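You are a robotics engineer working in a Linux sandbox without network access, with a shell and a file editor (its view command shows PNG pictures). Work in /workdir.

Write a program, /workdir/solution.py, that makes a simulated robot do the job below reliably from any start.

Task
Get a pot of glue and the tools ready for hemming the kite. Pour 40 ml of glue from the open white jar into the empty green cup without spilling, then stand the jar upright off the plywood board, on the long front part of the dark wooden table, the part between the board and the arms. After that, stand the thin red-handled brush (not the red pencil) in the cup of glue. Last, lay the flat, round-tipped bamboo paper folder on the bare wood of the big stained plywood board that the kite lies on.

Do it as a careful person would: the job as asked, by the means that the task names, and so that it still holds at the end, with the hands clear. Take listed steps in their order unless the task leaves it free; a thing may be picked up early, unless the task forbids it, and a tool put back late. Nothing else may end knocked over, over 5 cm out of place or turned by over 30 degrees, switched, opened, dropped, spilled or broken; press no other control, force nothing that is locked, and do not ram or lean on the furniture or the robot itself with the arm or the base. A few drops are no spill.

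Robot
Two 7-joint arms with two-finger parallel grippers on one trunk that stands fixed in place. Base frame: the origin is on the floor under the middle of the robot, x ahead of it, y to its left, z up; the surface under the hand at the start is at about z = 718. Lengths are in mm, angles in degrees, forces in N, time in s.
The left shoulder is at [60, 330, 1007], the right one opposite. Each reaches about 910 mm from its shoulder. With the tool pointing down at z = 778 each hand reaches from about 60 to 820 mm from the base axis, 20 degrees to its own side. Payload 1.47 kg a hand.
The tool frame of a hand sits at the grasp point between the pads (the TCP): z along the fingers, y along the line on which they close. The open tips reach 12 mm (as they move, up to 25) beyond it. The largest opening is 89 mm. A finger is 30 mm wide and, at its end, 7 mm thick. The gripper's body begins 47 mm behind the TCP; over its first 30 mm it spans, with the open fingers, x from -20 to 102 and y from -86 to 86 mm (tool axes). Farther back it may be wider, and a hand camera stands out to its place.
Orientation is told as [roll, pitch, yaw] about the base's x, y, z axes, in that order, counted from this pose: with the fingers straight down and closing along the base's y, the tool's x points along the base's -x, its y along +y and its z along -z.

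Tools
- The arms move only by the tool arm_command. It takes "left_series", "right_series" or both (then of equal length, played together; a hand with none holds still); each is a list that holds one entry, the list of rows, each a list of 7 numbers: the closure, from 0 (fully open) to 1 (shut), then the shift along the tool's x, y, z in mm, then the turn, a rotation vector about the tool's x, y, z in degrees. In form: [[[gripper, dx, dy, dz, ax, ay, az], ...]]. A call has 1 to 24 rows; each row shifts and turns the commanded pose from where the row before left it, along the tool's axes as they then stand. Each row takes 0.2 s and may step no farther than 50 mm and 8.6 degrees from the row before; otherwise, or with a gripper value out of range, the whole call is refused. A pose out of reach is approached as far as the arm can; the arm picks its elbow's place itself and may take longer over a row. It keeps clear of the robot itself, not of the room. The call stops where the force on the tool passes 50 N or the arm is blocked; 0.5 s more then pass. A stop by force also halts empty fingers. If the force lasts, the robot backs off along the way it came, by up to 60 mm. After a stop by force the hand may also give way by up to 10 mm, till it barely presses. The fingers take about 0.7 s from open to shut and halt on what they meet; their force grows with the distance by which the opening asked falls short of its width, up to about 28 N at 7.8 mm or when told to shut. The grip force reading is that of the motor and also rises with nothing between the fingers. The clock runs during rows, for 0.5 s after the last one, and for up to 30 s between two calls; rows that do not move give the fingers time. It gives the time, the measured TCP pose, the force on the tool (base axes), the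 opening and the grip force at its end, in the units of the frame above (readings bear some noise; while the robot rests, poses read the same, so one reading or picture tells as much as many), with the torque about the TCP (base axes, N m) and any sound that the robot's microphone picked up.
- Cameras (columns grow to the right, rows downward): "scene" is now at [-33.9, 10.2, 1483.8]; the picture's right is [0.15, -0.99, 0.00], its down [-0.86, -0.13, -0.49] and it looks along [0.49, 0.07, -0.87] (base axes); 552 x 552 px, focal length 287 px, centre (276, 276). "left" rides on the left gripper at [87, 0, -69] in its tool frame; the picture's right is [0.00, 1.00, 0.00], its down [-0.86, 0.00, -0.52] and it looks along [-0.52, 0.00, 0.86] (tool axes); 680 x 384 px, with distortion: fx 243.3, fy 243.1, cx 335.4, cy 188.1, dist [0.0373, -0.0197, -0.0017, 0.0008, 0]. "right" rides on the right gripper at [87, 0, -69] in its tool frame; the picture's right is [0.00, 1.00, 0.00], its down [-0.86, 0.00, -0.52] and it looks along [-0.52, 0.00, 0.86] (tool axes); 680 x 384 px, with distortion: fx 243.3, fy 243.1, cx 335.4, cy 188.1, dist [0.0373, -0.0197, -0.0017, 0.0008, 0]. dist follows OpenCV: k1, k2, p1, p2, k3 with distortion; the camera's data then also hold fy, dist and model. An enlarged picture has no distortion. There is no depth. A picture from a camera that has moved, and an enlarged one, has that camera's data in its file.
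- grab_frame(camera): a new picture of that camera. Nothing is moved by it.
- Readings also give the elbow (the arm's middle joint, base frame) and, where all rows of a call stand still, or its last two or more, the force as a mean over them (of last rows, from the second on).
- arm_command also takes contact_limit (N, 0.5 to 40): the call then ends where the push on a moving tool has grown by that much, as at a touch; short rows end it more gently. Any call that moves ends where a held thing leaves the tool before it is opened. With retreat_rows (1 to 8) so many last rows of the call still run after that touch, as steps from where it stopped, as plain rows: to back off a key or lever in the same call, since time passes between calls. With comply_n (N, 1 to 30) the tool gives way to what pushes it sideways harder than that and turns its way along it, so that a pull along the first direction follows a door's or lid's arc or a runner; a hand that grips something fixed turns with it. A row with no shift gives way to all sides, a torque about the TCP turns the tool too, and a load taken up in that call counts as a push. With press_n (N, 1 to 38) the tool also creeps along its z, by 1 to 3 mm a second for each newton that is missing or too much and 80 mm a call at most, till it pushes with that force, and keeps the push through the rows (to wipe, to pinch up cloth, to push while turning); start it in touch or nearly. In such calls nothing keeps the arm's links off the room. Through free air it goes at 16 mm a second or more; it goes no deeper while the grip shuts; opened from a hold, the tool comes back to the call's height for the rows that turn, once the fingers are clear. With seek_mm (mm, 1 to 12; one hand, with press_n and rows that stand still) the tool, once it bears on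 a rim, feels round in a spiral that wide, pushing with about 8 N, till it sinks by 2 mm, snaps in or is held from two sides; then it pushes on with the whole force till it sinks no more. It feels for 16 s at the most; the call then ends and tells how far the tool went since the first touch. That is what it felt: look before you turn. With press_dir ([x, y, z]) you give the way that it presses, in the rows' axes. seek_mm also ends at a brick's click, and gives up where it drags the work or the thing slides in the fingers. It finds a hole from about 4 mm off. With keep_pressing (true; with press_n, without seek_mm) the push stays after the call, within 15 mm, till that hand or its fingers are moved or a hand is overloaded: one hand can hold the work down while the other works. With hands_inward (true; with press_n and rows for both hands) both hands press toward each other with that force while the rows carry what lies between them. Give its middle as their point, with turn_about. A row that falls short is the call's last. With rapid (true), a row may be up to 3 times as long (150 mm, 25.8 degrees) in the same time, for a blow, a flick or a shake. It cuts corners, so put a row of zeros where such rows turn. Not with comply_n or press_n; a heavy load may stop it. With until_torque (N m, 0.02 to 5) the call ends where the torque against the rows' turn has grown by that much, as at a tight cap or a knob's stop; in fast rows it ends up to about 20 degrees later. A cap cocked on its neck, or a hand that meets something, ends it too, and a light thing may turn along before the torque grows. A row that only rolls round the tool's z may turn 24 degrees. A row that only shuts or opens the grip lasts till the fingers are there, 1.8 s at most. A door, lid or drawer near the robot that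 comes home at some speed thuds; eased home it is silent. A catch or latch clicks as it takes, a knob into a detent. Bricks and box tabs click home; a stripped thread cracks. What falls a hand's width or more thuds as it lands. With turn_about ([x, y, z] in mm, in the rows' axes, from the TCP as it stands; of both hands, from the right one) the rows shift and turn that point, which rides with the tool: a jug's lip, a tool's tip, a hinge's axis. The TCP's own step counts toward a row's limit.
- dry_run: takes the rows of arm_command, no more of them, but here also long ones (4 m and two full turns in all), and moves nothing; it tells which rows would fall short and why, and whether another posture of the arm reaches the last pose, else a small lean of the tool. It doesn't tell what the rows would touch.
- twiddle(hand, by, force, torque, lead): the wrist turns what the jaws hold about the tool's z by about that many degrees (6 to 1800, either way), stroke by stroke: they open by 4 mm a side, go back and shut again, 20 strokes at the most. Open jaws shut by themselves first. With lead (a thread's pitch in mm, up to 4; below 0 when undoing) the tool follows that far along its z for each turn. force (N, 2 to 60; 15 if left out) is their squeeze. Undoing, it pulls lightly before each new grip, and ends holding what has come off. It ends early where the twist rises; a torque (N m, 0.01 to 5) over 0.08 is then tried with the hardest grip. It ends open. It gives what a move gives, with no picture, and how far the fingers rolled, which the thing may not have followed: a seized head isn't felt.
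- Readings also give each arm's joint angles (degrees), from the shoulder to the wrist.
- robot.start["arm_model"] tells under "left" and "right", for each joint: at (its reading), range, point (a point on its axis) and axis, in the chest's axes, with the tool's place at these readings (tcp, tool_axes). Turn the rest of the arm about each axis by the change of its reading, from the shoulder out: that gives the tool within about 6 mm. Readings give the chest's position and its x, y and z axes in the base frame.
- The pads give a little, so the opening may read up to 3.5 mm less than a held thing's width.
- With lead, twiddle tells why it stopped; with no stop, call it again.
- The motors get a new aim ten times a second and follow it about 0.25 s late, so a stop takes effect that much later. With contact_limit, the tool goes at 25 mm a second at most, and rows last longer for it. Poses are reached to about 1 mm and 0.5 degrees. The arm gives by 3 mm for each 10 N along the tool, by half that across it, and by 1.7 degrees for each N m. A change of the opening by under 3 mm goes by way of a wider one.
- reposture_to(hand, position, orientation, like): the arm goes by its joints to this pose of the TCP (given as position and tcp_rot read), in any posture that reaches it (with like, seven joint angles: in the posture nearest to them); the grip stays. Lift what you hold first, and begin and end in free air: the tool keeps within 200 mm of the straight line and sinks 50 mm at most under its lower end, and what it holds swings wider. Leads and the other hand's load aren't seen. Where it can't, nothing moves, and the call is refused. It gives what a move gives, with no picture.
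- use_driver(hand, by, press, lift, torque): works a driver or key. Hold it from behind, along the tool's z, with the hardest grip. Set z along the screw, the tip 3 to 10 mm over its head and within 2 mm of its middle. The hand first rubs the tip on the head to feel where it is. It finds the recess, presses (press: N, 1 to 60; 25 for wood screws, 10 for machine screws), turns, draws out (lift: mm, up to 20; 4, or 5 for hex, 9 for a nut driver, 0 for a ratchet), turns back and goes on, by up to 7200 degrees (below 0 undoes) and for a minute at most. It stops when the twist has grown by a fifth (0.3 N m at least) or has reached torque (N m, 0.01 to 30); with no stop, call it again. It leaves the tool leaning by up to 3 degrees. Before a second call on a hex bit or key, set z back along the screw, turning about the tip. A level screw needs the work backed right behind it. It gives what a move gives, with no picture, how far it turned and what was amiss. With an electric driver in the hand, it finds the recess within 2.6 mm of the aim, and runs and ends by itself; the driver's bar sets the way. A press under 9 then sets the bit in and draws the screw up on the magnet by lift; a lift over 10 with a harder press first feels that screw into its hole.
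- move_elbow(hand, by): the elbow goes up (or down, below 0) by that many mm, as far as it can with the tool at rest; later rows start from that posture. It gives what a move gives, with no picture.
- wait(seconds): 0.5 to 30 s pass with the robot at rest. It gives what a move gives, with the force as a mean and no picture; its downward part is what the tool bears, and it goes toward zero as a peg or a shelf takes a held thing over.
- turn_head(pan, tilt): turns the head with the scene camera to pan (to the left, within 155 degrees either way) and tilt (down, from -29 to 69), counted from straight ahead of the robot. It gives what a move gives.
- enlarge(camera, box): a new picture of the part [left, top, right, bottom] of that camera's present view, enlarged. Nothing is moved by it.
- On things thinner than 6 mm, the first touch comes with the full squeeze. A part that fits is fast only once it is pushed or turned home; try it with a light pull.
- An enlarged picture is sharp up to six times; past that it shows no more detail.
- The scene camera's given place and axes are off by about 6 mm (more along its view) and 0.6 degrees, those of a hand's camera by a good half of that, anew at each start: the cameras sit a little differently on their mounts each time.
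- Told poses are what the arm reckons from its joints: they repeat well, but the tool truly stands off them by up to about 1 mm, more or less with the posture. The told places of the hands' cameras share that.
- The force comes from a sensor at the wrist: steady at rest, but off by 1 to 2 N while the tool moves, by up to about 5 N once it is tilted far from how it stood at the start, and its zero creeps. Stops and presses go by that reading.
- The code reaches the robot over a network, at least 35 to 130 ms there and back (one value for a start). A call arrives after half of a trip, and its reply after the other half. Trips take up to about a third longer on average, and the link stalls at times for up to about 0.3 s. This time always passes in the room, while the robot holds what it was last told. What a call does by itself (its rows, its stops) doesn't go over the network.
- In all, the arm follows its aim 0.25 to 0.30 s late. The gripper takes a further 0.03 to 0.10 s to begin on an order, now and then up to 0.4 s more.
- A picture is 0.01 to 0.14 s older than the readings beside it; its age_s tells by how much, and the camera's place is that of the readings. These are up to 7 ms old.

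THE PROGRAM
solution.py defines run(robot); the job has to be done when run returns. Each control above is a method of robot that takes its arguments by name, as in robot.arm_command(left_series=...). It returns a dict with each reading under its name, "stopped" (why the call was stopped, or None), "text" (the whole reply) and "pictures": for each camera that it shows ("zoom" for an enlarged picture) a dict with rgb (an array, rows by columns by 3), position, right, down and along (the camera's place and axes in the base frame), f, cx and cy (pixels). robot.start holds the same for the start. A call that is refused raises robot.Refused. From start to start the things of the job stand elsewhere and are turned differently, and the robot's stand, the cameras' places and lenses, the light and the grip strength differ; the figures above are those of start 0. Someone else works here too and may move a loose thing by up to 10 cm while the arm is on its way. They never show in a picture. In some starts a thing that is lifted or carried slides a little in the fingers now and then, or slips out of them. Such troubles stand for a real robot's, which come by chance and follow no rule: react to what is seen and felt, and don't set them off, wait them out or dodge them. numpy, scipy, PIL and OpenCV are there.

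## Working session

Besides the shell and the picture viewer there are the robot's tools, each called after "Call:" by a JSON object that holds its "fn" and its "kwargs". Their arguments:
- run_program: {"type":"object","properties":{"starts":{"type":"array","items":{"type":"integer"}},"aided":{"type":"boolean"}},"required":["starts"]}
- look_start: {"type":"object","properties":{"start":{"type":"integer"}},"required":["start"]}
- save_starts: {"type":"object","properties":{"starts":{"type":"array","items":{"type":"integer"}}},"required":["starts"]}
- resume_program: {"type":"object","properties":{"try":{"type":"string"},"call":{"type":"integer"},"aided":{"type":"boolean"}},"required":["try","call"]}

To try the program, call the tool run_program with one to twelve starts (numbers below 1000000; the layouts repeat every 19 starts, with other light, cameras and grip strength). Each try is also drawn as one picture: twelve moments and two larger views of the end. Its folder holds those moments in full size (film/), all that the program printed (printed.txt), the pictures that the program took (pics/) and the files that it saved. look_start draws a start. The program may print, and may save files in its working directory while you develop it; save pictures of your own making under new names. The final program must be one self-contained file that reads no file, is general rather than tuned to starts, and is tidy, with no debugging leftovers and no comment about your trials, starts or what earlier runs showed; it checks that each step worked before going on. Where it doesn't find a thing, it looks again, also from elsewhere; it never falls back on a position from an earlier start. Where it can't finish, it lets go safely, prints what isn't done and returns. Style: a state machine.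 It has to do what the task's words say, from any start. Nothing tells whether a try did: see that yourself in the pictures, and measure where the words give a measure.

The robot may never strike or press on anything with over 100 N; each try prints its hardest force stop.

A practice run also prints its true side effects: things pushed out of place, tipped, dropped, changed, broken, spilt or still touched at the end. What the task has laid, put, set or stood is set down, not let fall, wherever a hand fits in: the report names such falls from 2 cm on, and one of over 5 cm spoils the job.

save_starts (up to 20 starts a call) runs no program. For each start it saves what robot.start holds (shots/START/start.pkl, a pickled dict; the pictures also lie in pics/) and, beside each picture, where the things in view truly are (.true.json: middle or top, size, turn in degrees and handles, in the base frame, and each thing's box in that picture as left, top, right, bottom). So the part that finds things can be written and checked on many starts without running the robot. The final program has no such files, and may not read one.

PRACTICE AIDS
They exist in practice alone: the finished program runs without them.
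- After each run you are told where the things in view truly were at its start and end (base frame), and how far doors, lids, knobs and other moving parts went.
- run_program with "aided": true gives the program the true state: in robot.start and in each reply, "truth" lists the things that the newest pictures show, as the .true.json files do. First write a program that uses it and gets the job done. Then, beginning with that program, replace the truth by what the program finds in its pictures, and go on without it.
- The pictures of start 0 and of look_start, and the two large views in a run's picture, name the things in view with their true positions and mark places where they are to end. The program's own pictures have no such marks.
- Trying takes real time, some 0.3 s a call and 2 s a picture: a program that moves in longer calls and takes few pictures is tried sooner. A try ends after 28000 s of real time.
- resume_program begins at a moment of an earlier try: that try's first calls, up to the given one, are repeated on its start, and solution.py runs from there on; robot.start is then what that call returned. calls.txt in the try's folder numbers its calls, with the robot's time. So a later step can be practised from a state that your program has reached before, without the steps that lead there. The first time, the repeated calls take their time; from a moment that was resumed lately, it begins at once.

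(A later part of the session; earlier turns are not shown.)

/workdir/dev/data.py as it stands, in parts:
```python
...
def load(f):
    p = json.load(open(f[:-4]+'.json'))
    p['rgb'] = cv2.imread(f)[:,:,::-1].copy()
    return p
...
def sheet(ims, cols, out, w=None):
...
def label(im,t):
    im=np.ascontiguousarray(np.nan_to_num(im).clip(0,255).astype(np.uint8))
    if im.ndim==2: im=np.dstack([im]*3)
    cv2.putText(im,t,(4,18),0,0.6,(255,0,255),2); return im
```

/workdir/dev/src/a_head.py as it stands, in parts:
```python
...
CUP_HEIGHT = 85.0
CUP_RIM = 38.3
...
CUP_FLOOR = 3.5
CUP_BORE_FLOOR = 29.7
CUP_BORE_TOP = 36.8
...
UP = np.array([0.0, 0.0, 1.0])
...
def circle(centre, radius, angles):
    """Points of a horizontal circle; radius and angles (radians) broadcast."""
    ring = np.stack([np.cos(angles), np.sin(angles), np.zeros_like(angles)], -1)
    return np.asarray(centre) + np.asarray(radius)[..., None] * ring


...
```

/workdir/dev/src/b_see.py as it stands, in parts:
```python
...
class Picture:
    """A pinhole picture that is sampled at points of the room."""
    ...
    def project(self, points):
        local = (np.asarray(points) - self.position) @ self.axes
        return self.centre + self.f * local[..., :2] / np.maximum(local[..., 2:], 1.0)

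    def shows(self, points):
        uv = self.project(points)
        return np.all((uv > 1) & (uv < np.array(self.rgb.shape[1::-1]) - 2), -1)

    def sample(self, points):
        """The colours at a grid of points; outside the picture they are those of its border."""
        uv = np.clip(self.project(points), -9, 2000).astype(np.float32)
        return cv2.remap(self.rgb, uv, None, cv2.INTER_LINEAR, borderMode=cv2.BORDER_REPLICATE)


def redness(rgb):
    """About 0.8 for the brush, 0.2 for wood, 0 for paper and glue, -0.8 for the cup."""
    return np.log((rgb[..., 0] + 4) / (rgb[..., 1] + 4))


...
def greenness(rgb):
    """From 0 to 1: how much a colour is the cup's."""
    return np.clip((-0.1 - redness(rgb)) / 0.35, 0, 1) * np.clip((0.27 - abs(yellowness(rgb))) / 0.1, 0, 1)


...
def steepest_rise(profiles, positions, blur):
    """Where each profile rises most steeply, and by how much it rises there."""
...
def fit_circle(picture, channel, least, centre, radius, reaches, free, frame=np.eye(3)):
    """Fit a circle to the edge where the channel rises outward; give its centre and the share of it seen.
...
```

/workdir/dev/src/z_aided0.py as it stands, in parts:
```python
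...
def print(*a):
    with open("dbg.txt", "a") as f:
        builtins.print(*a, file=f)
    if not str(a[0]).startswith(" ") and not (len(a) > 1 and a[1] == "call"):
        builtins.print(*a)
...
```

```bash
cd /workdir; cat dev/data.py dev/ev.py dev/mont.py dev/crop.py; cat dev/t3.py; ls runs/007_start0 runs/007_start0/pics | head -150; cat runs/007_start0/printed.txt | head -80
```

```text
import json, glob, os, sys, numpy as np, cv2
def load(f):
    p = json.load(open(f[:-4]+'.json'))
    p['rgb'] = cv2.imread(f)[:,:,::-1].copy()
    return p
def entries(pattern):
    for d in sorted(glob.glob('/workdir/runs/'+pattern)):
        if not os.path.exists(d+'/log.json'): continue
        log = json.load(open(d+'/log.json'))
        files = sorted(f for f in glob.glob(d+'/pics/*.png') if not os.path.basename(f).startswith('000'))
        assert len(files)==len(log), (d,len(files),len(log))
        k=0; last=None
        for e,f in zip(log,files):
            k = k+1 if e['state']==last else 0
            last=e['state']
            e['file']=f; e['k']=k; e['run']=os.path.basename(d)
            yield e
def sheet(ims, cols, out, w=None):
    H=max(i.shape[0] for i in ims); W=max(i.shape[1] for i in ims)
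    rows=(len(ims)+cols-1)//cols
    S=np.zeros((rows*H,cols*W,3),np.uint8)
    for n,i in enumerate(ims):
        i=np.nan_to_num(i).clip(0,255).astype(np.uint8)
        if i.ndim==2: i=np.dstack([i]*3)
        S[n//cols*H:n//cols*H+i.shape[0], n%cols*W:n%cols*W+i.shape[1]]=i
    if w: S=cv2.resize(S,(w,int(S.shape[0]*w/S.shape[1])),interpolation=cv2.INTER_AREA)
    cv2.imwrite(out,S[:,:,::-1])
def label(im,t):
    im=np.ascontiguousarray(np.nan_to_num(im).clip(0,255).astype(np.uint8))
    if im.ndim==2: im=np.dstack([im]*3)
    cv2.putText(im,t,(4,18),0,0.6,(255,0,255),2); return im
import sys, time; sys.path.insert(0,'/workdir/dev')
from data import *
exec(''.join(open('/workdir/dev/src/'+n+'.py').read() for n in ('a_head','b_see')))
def cases(name, pattern='0[01]*'):
    for e in entries(pattern):
        t=e['truth'][name]
        if not t or e['held']==name or (name=='brush' and e['done']>2): continue
        if e['file'].endswith('scene.png'): continue
        c=np.array(t['centre'],float)
        if e['camera']=='scene':
            if e['state']!='SURVEY': continue
            if e['k']==1 or (e['k']>1 and json.load(open(e['file'][:-4]+'.json'))['f']<700): yield e,'over',WORK_AREA,t; continue
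            p=json.load(open(e['file'][:-4]+'.json')); d=c-p['position']
            uv=np.array([p['cx']+p['f']*(d@p['right'])/(d@p['along']),p['cy']+p['f']*(d@p['down'])/(d@p['along'])])
            if np.abs(uv-276).max()<120: yield e,'zoom',square_around(c+[13,-7,0],130),t
        else:
            st=e['state']
            if (name,st) in (('jar','TAKE_JAR'),('brush','TAKE_BRUSH'),('folder','TAKE_FOLDER')) and not e['held'] or name=='cup' and (st=='POUR' and e['k']>0 or st=='STAND_BRUSH' and e['k']==0 and e['run']>'010'):
                yield e,'hand',square_around(c+[13,-7,0],150),t
if __name__=='__main__':
  for name in sys.argv[1:]:
    R={}; bad=[]; T=0; seen=set()
    for e,kind,area,t in cases(name):
        key=(e['run'],kind,tuple(t['centre']),e['done']>2 if name=='cup' else 0)
        if kind!='hand' and key in seen: continue
        seen.add(key)
        p=Picture(load(e['file'])); t0=time.time(); r=FINDERS[name](p,area); T=max(T,time.time()-t0)
        if r is None: R.setdefault(kind,[]).append([np.nan]*3); bad.append((e['run'],e['n'],kind,None)); continue
        d=r.at[:2]-t['centre'][:2]; a=0
        if r.along is not None:
            a=wrap(heading_of(r.along)-t['yaw']); 
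            if name=='folder': a=wrap(2*a)/2
        R.setdefault(kind,[]).append([*d,a])
        if np.hypot(*d)>(9 if kind=='hand' else 35) or abs(a)>5: bad.append((e['run'],e['n'],kind,d.round().tolist(),round(a)))
    for k,v in R.items():
        v=np.array(v); print(name,k,len(v),'miss',np.isnan(v[:,0]).sum(),'med',np.nanmedian(v,0).round(1),'q90',np.nanquantile(abs(v),.9,axis=0).round(1))
    print(' T',round(T,2),bad[:14])
import sys
from PIL import Image, ImageDraw
import os
def mont(out, cols, files, scale=1.0):
    ims=[Image.open(f).convert('RGB') for f in files]
    ims=[im.resize((int(im.width*scale),int(im.height*scale)),Image.LANCZOS) for im in ims]
    w=max(i.width for i in ims); h=max(i.height for i in ims)
    rows=(len(ims)+cols-1)//cols
    W=Image.new('RGB',(w*cols,h*rows))
    d=ImageDraw.Draw(W)
    for j,im in enumerate(ims):
        W.paste(im,((j%cols)*w,(j//cols)*h)); d.text(((j%cols)*w+3,(j//cols)*h+3),os.path.basename(files[j]),fill=(255,0,255))
    W.save(out)
if __name__=='__main__':
    mont(sys.argv[1], int(sys.argv[2]), sys.argv[4:], float(sys.argv[3]))
import sys,os
from PIL import Image, ImageDraw
out,cols,sc,box=sys.argv[1],int(sys.argv[2]),float(sys.argv[3]),[int(x) for x in sys.argv[4].split(',')]
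fs=sys.argv[5:]
w,h=int((box[2]-box[0])*sc),int((box[3]-box[1])*sc)
W=Image.new('RGB',(w*cols,h*((len(fs)+cols-1)//cols))); d=ImageDraw.Draw(W)
for j,f in enumerate(fs):
    W.paste(Image.open(f).convert('RGB').crop(box).resize((w,h),Image.LANCZOS),((j%cols)*w,(j//cols)*h)); d.text(((j%cols)*w+3,(j//cols)*h+3),os.path.basename(f),fill=(255,0,255))
W.save(out)
import pickle, time, types, sys
sys.path.insert(0,'/workdir/dev')
from kin import truth
exec(''.join(open('/workdir/dev/src/'+n+'.py').read() for n in ('a_head','b0_pic','c_arm','d_plan')))
def f(r): return None if r is None else (r.arm.name[0], round(heading_of(np.cross(r.poses[-1].R[:,1],UP))), np.degrees(r.arm.trace(r.posture,r.poses)).round().astype(int).tolist())
def fi(g):
    t=time.time(); r=next(filter(None,g),None); return r, round(time.time()-t,1)
for i in range(19):
    robot=types.SimpleNamespace(start=pickle.load(open(f'/workdir/shots/{i}/start.pkl','rb')))
    L=Link(robot); arms=[Arm(L,n) for n in ('right','left')]
    T=truth(i)
    def th(n):
        c=np.array(T[n]['centre'],float); return Thing(at_height(c,720 if c[0]>600 else 718), level(T[n]['yaw']))
    jar,cup,br,fo=map(th,('glue jar','rinse cup','glue brush','bamboo paper folder'))
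    cols=[(*cup.at[:2],CUP_RIM,803)]
    r,t=fi(jar_routes(arms,jar,cup,cols,False)); print(i,'jar',f(r),t)
    r,t=fi(flat_routes(arms,brush_grasps(br,38),38,cols,False)); print('   brush',f(r),t)
    if r:
        r,t=fi(brush_in_routes(r.arm,Hold(np.array([-137,0,22.]),0.),cup,fo)); print('   in',f(r),t)
    r,t=fi(flat_routes(arms,folder_grasps(fo,50),50,cols,False)); print('   folder',f(r),t)
    yb=T['plywood work board']['top'][1]
    if r:
        r,t=fi(folder_down_routes(r.arm,r.poses[-1],fo,[Thing(np.array([x, yb + y, BOARD_Z]), level(90)) for x, y in ((680, -30), (660, 0), (660, 220))],cols)); print('   lay',f(r),t)
for a in arms:
    print(np.degrees(a.posture(Pose(np.array([330.0, 450.0 * a.side, 1100.0]), tool_axes(0, 90)))).round())
runs/007_start0:
calls.txt
film
film.png
pics
printed.txt
solution.py

runs/007_start0/pics:
044_zoom.json
044_zoom.png
045_zoom.json
045_zoom.png
048_zoom.json
048_zoom.png
049_zoom.json
049_zoom.png
052_zoom.json
052_zoom.png
053_zoom.json
053_zoom.png
056_zoom.json
056_zoom.png
057_zoom.json
057_zoom.png
060_zoom.json
060_zoom.png
061_zoom.json
061_zoom.png
064_zoom.json
064_zoom.png
065_zoom.json
065_zoom.png
068_zoom.json
068_zoom.png
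069_zoom.json
069_zoom.png
072_zoom.json
072_zoom.png
073_zoom.json
073_zoom.png
075_zoom.json
075_zoom.png
076_zoom.json
076_zoom.png
078_zoom.json
078_zoom.png
079_zoom.json
079_zoom.png
084_zoom.json
084_zoom.png
088_zoom.json
088_zoom.png
091_zoom.json
091_zoom.png
092_zoom.json
092_zoom.png
right move [546.4  20.6 854.5] err [-0.4 -0.3  0.2] 0.22 [67.5, 43.1, -30.9, 82.9, -7.5, 67.5, -69.3] F [0.1, 0.2, -1.4] t 46.7
   t 48.8 [([546.0, 20.0, 852.0], 86), ([903.0, -23.0, 727.0], 0)] [  0.1 -28.8 -65. ]
89 [0.06, 0.12, -1.56] [0.03, -0.02, -0.04]
   t 52.1 [([546.0, 20.0, 852.0], 86), ([903.0, -23.0, 727.0], 0)] [  0.1 -28.8 -65. ]
right move [545.7  22.  856.6] err [ 0.3  0.4 -0.3] 0.26 [69.5, 45.5, -33.1, 80.4, -8.0, 70.0, -68.8] F [0.3, 0.1, -1.5] t 53.4
   t 55.5 [([546.0, 22.0, 853.0], 89), ([903.0, -23.0, 727.0], 0)] [ -0.2 -32.1 -64.9]
92 [-0.05, 0.09, -1.49] [0.01, -0.05, -0.02]
   t 58.7 [([546.0, 22.0, 853.0], 89), ([903.0, -23.0, 727.0], 0)] [ -0.2 -32.1 -64.9]
right move [545.   23.6 858.9] err [ 0.3 -0.1 -0.5] 0.22 [70.7, 46.9, -33.8, 79.0, -9.7, 71.7, -67.4] F [0.0, 0.2, -1.6] t 59.9
   t 62.0 [([545.0, 23.0, 856.0], 92), ([903.0, -23.0, 727.0], 0)] [  0.1 -35.1 -65.1]
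95 [-0.02, 0.18, -1.37] [0.0, -0.07, -0.03]
   t 65.2 [([545.0, 23.0, 856.0], 92), ([903.0, -23.0, 727.0], 0)] [  0.1 -35.1 -65.1]
right move [544.2  25.2 861.1] err [-0.5  0.1 -0.2] 0.1 [71.5, 48.4, -34.3, 77.1, -11.0, 73.9, -66.4] F [0.1, 0.2, -1.4] t 66.3
   t 68.4 [([544.0, 25.0, 858.0], 95), ([903.0, -23.0, 727.0], 0)] [  0.1 -37.9 -65.1]
98 [0.0, 0.1, -1.2] [0.04, -0.02, -0.04]
   t 71.6 [([544.0, 25.0, 858.0], 95), ([903.0, -23.0, 727.0], 0)] [  0.1 -37.9 -65.1]
right move [548.1  16.9 849.6] err [ 0.6  0.2 -0.5] 0.22 [63.6, 39.5, -28.7, 87.0, -1.4, 62.4, -74.4] F [0.1, 0.1, -1.1] t 73.2
   t 73.2 [([548.0, 17.0, 847.0], 77), ([903.0, -23.0, 727.0], 0)] [ -0.1 -19.8 -65. ]
right move [549.7  13.4 848.7] err [-0.1 -0.2  0.9] 0.33 [55.2, 34.3, -23.0, 92.2, 9.0, 57.1, -84.3] F [0.1, 0.1, -1.3] t 74.5
   t 74.5 [([549.0, 15.0, 841.0], 63), ([903.0, -23.0, 727.0], 0)] [ -0.1  -5.3 -64.9]
right move [549.8  13.3 858.4] err [ 0.3 -0.4 -0. ] 0.29 [45.3, 31.0, -16.5, 94.7, 22.5, 56.3, -96.8] F [0.3, -0.2, -1.1] t 76.2
right move [546.4  20.5 874. ] err [ 0.1  0.1 -0.4] 0.27 [32.0, 31.4, -9.5, 94.5, 45.7, 64.0, -115.4] F [0.5, -0.2, -1.3] t 77.9
right move [539.4  35.5 867. ] err [-0.  -0.   0.1] 0.24 [19.5, 39.1, -1.4, 92.4, 63.7, 75.5, -129.9] F [0.3, 0.0, -1.3] t 79.9
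right move [594.3 -82.3 867.1] err [-0.   0.4 -0.2] 0.19 [9.6, 45.2, -6.2, 81.6, 58.3, 88.5, -132.4] F [0.4, 0.4, -1.2] t 81.4
left move [515.2  96.7 877.1] err [ 0.  -0.1  0.4] 0.5 [52.8, 7.1, -31.4, 131.8, 56.5, 32.7, -87.8] F [-0.3, -0.1, 0.0] t 83.1
[{'name': 'glue jar', 'centre': [590.0, -73.0, 865.0], 'size': [68.0, 67.0, 92.0], 'yaw': 166.0, 'tilt': 2, 'foot_top_z': [817.0, 913.0]}, {'name': 'rinse cup', 'centre': [528.0, 60.0, 761.0], 'size': [78.0, 76.0, 85.0], 'yaw': 35.0, 'tilt': 0, 'foot_top_z': [718.0, 803.0]}, {'name': 'glue jar cap', 'centre': [903.0, -23.0, 727.0], 'size': [62.0, 62.0, 15.0], 'yaw': -90.0, 'tilt': 0, 'foot_top_z': [720.0, 735.0]}]
```

View /workdir/start0/pics/000_scene.png

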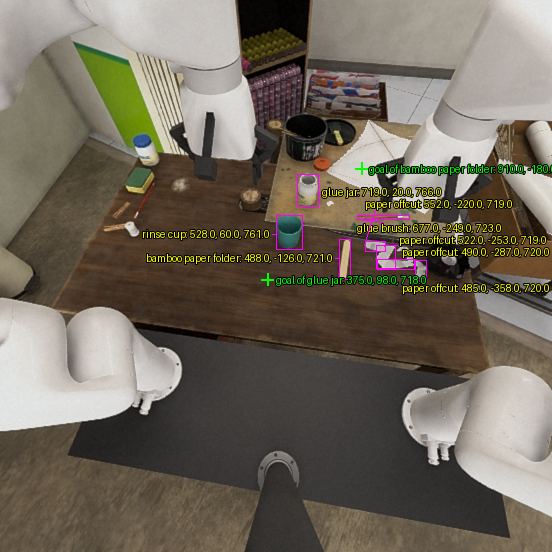

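```bash
cd /workdir; cat runs/007_start0/solution.py | tail -60; cat runs/007_start0/calls.txt | tail -55; python3 dev/mont.py pics/m.png 4 0.55 runs/007_start0/pics/{045,049,053,057,061,065,069,073,076,079,084,088}_zoom.png
```

```text
    down = -np.array(top, float)
    down -= along * (down @ along)
    down /= np.linalg.norm(down)
    C = np.column_stack([np.cross(down, along), down, along])
    R = Rot.from_matrix(C @ CAM_R.T).as_matrix()
    return np.array(eye, float) - R @ CAM_P, R

def project(pic, P):
    d = np.asarray(P, float) - pic['position']
    z = d @ pic['along']
    return np.stack([pic['cx'] + pic['f'] * (d @ pic['right']) / z, pic['cy'] + pic['f'] * (d @ pic['down']) / z], -1)

def zoom_on(robot, cam, p, R, P, size):
    C = R @ CAM_R
    d = C.T @ (np.array(P, float) - (p + R @ CAM_P))
    u, v = 335.4 + 243.3 * d[0] / d[2], 188.1 + 243.3 * d[1] / d[2]
    h = 243.3 * size / 2 / d[2]
    box = [max(0, u - h), max(0, v - h), min(680, u + h), min(384, v + h)]
    return robot.enlarge(camera=cam, box=[int(round(x)) for x in box])
def hv(h): return np.array([math.cos(math.radians(h)), math.sin(math.radians(h)), 0])
def run(robot):
    b = Bot(robot)
    b.last = robot.wait(seconds=0.5)
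    b.grip['right'] = 1.0
    cup = np.array([528, 60, 761.])
    hd, dip = 115, 30
    H = hv(hd)
    S = np.cross(H, UP)
    R0 = tool_R(hd, dip)
    lip_t = R0.T @ (3 * H + 46 * UP + 27 * H)
    def pose(th):
        R = tool_R(hd, dip + th)
        hz = np.interp(th, [0, 30, 50, 60, 70, 80, 90], [110, 98, 62, 44, 32, 25, 22])
        lip = np.array([cup[0], cup[1], 803 + hz]) + 3 * H
        return lip - R @ lip_t, R
    def look():
        r = zoom_on(robot, 'left', *b.pose('left'), cup + 10 * UP, 110)
        r = robot.enlarge(camera='right', box=[170, 0, 510, 192])
        print('   t', b.last['time'], [(t['centre'], t['tilt']) for t in r['truth'] if 'jar' in t['name']], R_to_rpy(b.pose('right')[1]).round(1))
    for th in (89, 92, 95, 98):
        b.move('right', *pose(th), step=15, turn=1.5)
        b.last = robot.wait(seconds=1.5)
        look()
        b.last = robot.wait(seconds=2.5); print(th, b.last['right_mean force'], b.last['right_torque'])
        look()
    for th in (80, 65):
        b.move('right', *pose(th), step=25, turn=5)
        look()
    for th in (50, 25, 0):
        b.move('right', *pose(th), step=25, turn=5)
    r = robot.enlarge(camera='right', box=[0, 0, 680, 384])
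    p, R = b.pose('right')
    b.move('right', p - 130 * H, R)
    p, R = pose_for_view(cup + 170 * UP + 10 * S, cup, -H)
    b.move('left', p + 50 * UP, R)
    r = zoom_on(robot, 'left', *b.pose('left'), cup, 110)
    print([t for t in r['truth'] if 'jar' in t['name'] or 'cup' in t['name']])
    b.last = robot.wait(seconds=5)
    r = zoom_on(robot, 'left', *b.pose('left'), cup, 110)
    r = robot.enlarge(camera='right', box=[170, 150, 510, 384])
23 32.7 s enlarge
24 35.3 s wait
25 35.3 s enlarge
26 37.9 s wait
27 38.0 s enlarge
28 39.2 s arm_command
29 39.3 s enlarge
30 41.8 s wait
31 41.9 s enlarge
32 44.5 s wait
33 45.5 s wait
34 46.7 s arm_command
35 48.8 s wait
36 48.9 s enlarge
37 49.0 s enlarge
38 52.1 s wait
39 52.1 s enlarge
40 52.2 s enlarge
41 53.4 s arm_command
42 55.5 s wait
43 55.6 s enlarge
44 55.7 s enlarge
45 58.7 s wait
46 58.8 s enlarge
47 58.9 s enlarge
48 59.9 s arm_command
49 62.0 s wait
50 62.0 s enlarge
51 62.1 s enlarge
52 65.2 s wait
53 65.2 s enlarge
54 65.3 s enlarge
55 66.3 s arm_command
56 68.4 s wait
57 68.5 s enlarge
58 68.5 s enlarge
59 71.6 s wait
60 71.7 s enlarge
61 71.8 s enlarge
62 73.2 s arm_command
63 73.2 s enlarge
64 73.3 s enlarge
65 74.5 s arm_command
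66 74.6 s enlarge
67 74.7 s enlarge
68 76.2 s arm_command
69 77.9 s arm_command
70 79.9 s arm_command
71 80.0 s enlarge
72 81.4 s arm_command
73 83.1 s arm_command
74 83.2 s enlarge
75 88.8 s wait
76 88.8 s enlarge
77 88.9 s enlarge
```

View /workdir/pics/m.png

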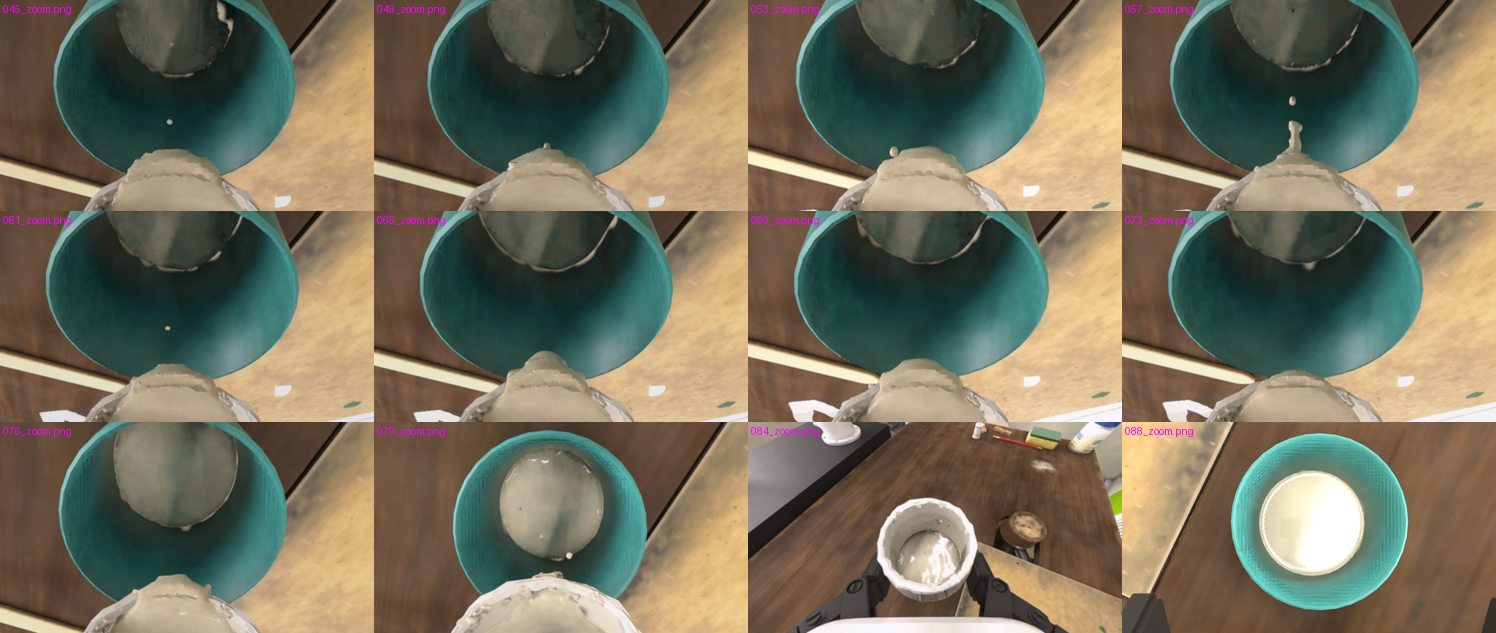

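```bash
cd /workdir; cat > dev/lv.py <<'EOF'
import sys, time; sys.path.insert(0,'/workdir/dev')
from data import *
exec(''.join(open('/workdir/dev/src/'+n+'.py').read() for n in ('a_head','b_see')))
def bore(z):
    return CUP_BORE_FLOOR + (z - CUP_FLOOR) * (CUP_BORE_TOP - CUP_BORE_FLOOR) / (CUP_HEIGHT - CUP_FLOOR)
def wall(foot, z, angles):
    return circle(foot, bore(z), angles) + z[..., None] * UP
def glue_ml(picture, rim, dbg=None, sigma=0.25):
    foot = rim - CUP_HEIGHT * UP
    angles = np.linspace(0, 2 * math.pi, 90, endpoint=False)
    heights = np.arange(-6, 40, 0.25)
    points = wall(foot, *np.meshgrid(heights, angles))
    rgb = picture.sample(points)
    edge, rise = steepest_rise(-redness(rgb), heights, 4)
    found = wall(foot, edge, angles)
    sight = picture.position - found
    through = found + sight * ((CUP_HEIGHT - edge) / sight[:, 2])[:, None]
    outward = circle(np.zeros(3), 1.0, angles)
    slant = 0.087 - np.sum(sight * outward, 1) / sight[:, 2]
    good = (rise > 0.15) & (np.linalg.norm(through - rim, axis=1) < CUP_BORE_TOP - 2) & picture.shows(found) & (slant > 0.1)
    if good.sum() < 12: return None
    def misfit(v):
        return np.r_[((edge - v[0]) * slant - outward[:, :2] @ v[1:])[good], ]
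    def full(v):
        r = misfit(v)/0.4
        return np.r_[np.sign(r)*np.sqrt(np.log1p(r*r))/3, v[1:]/sigma]
    v = least_squares(full, [np.median(edge[good]), 0, 0]).x
    z = v[0]
    ml = math.pi * bore((z + CUP_FLOOR) / 2) ** 2 * (z - CUP_FLOOR) / 1000
    if dbg is not None:
        im = picture.rgb.astype(np.uint8).copy()
        for P, g in zip(picture.project(found), good):
            if g: cv2.circle(im, tuple(int(round(c)) for c in P), 1, (255, 0, 0), -1)
        for P in picture.project(wall(foot, np.full(90, z), angles)): cv2.circle(im, tuple(int(round(c)) for c in P), 1, (255, 255, 0), -1)
        for P in picture.project(circle(rim, CUP_RIM, angles)): cv2.circle(im, tuple(int(round(c)) for c in P), 1, (255, 0, 255), -1)
        dbg.append(label(im, f'{ml:.1f}'))
    return round(ml,1), v.round(2), good.sum(), np.median(rise[good]).round(2)
if __name__=='__main__':
    ims=[]
    for n in (45,49,53,57,61,65,69,73,76,79,88,91):
        p=Picture(load(f'/workdir/runs/007_start0/pics/{n:03d}_zoom.png'))
        rim,share=fit_circle(p, lambda rgb: -greenness(rgb), 0.35, np.array([528,60,803.]), CUP_RIM, (9, 5, 3), True)
        print(n, rim.round(1), round(share,2), (p.position-rim).round(), round(p.f), glue_ml(p,rim,ims), glue_ml(p,rim,None,2)[:2])
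    sheet(ims,3,'/workdir/pics/m.png',1700)
EOF
python3 dev/lv.py
```

```text
45 [525.4  59.8 802.8] 0.62 [-25.  60.  72.] 493 (np.float64(43.0), array([ 1.835e+01, -0.000e+00, -1.000e-02]), np.int64(27), np.float32(0.22)) (np.float64(42.1), array([18.07, -0.59, -0.62]))
49 [525.4  59.8 802.8] 0.62 [-25.  60.  72.] 493 (np.float64(42.5), array([18.2 , -0.04, -0.02]), np.int64(25), np.float32(0.23)) (np.float64(41.3), array([17.81, -0.56, -0.58]))
53 [525.6  59.8 802.8] 0.61 [-25.  62.  68.] 493 (np.float64(43.1), array([ 1.839e+01, -1.000e-02, -1.000e-02]), np.int64(19), np.float32(0.25)) (np.float64(42.8), array([18.31, -0.07, -0.11]))
57 [525.6  59.8 802.8] 0.62 [-25.  62.  68.] 493 (np.float64(51.8), array([ 2.125e+01, -2.000e-02, -2.000e-02]), np.int64(25), np.float32(0.26)) (np.float64(50.1), array([20.7 , -1.4 , -1.15]))
61 [525.4  59.7 802.8] 0.64 [-27.  64.  65.] 493 (np.float64(52.5), array([ 2.148e+01, -1.000e-02, -1.000e-02]), np.int64(31), np.float32(0.25)) (np.float64(50.8), array([ 2.092e+01,  1.000e-02, -5.300e-01]))
65 [525.4  59.7 802.8] 0.63 [-27.  64.  64.] 493 (np.float64(52.0), array([21.32,  0.  , -0.  ]), np.int64(33), np.float32(0.26)) (np.float64(50.9), array([20.95,  0.12, -0.33]))
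69 [525.4  59.6 802.8] 0.67 [-28.  66.  61.] 493 (np.float64(53.2), array([ 2.171e+01, -2.000e-02, -1.000e-02]), np.int64(26), np.float32(0.25)) (np.float64(53.7), array([21.87, -0.48, -0.21]))
73 [525.4  59.6 802.8] 0.71 [-28.  66.  61.] 493 (np.float64(53.1), array([ 2.166e+01, -1.000e-02, -1.000e-02]), np.int64(25), np.float32(0.26)) (np.float64(53.1), array([21.68, -0.07, -0.08]))
76 [525.2  59.7 803.5] 0.61 [-21.  52.  84.] 493 (np.float64(51.8), array([21.26, -0.08, -0.05]), np.int64(42), np.float32(0.22)) (np.float64(52.9), array([21.63, -0.44, -0.06]))
79 [525.3  60.2 804.1] 0.64 [-14.  36. 108.] 493 (np.float64(50.5), array([20.84, -0.08, -0.05]), np.int64(38), np.float32(0.2)) (np.float64(50.8), array([20.91, -0.3 , -0.22]))Traceback (most recent call last):
  File "/workdir/dev/lv.py", line 43, in <module>
    print(n, rim.round(1), round(share,2), (p.position-rim).round(), round(p.f), glue_ml(p,rim,ims), glue_ml(p,rim,None,2)[:2])
                                                                                                     ~~~~~~~~~~~~~~~~~~~~~^^^^
TypeError: 'NoneType' object is not subscriptable
```

View /workdir/pics/m.png

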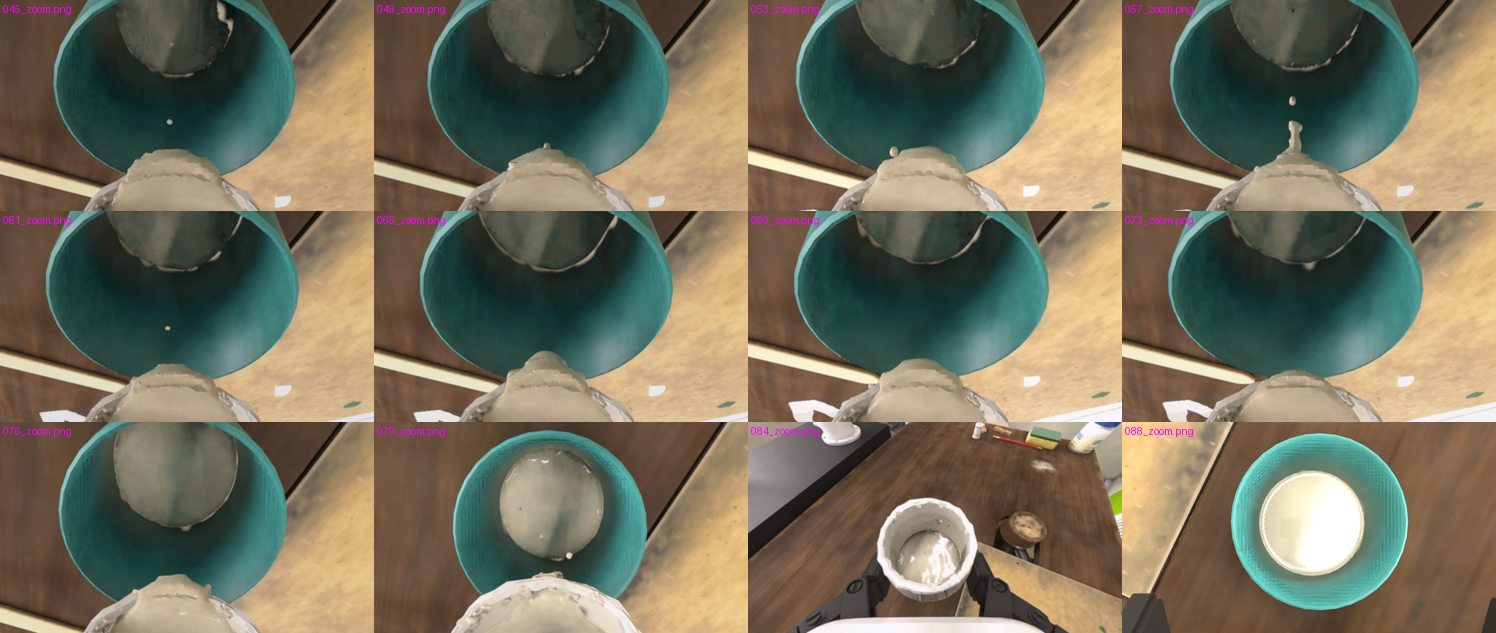

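```bash
cd /workdir; sed -i 's/, glue_ml(p,rim,None,2)\[:2\])/)/; s/if good.sum() < 12: return None/if good.sum() < 12: return None, good.sum(), np.median(rise), np.median(edge)/' dev/lv.py; python3 dev/lv.py | sed 's/np\.[a-z0-9]*//g'; python3 dev/mont.py pics/m2.png 4 0.7 runs/007_start0/pics/{044,048,056,072,075,078,088,091}_zoom.png
```

```text
45 [525.4  59.8 802.8] 0.62 [-25.  60.  72.] 493 ((43.0), array([ 1.835e+01, -0.000e+00, -1.000e-02]), (27), (0.22))
49 [525.4  59.8 802.8] 0.62 [-25.  60.  72.] 493 ((42.5), array([18.2 , -0.04, -0.02]), (25), (0.23))
53 [525.6  59.8 802.8] 0.61 [-25.  62.  68.] 493 ((43.1), array([ 1.839e+01, -1.000e-02, -1.000e-02]), (19), (0.25))
57 [525.6  59.8 802.8] 0.62 [-25.  62.  68.] 493 ((51.8), array([ 2.125e+01, -2.000e-02, -2.000e-02]), (25), (0.26))
61 [525.4  59.7 802.8] 0.64 [-27.  64.  65.] 493 ((52.5), array([ 2.148e+01, -1.000e-02, -1.000e-02]), (31), (0.25))
65 [525.4  59.7 802.8] 0.63 [-27.  64.  64.] 493 ((52.0), array([21.32,  0.  , -0.  ]), (33), (0.26))
69 [525.4  59.6 802.8] 0.67 [-28.  66.  61.] 493 ((53.2), array([ 2.171e+01, -2.000e-02, -1.000e-02]), (26), (0.25))
73 [525.4  59.6 802.8] 0.71 [-28.  66.  61.] 493 ((53.1), array([ 2.166e+01, -1.000e-02, -1.000e-02]), (25), (0.26))
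76 [525.2  59.7 803.5] 0.61 [-21.  52.  84.] 493 ((51.8), array([21.26, -0.08, -0.05]), (42), (0.22))
79 [525.3  60.2 804.1] 0.64 [-14.  36. 108.] 493 ((50.5), array([20.84, -0.08, -0.05]), (38), (0.2))
88 [527.8  56.7 798.9] 1.0 [ 11.   8. 182.] 768 (None, (0), (0.096183665), (20.350694689899683))
91 [527.8  56.7 798.9] 1.0 [ 11.   8. 182.] 768 (None, (0), (0.09793999), (20.28038516547531))
```

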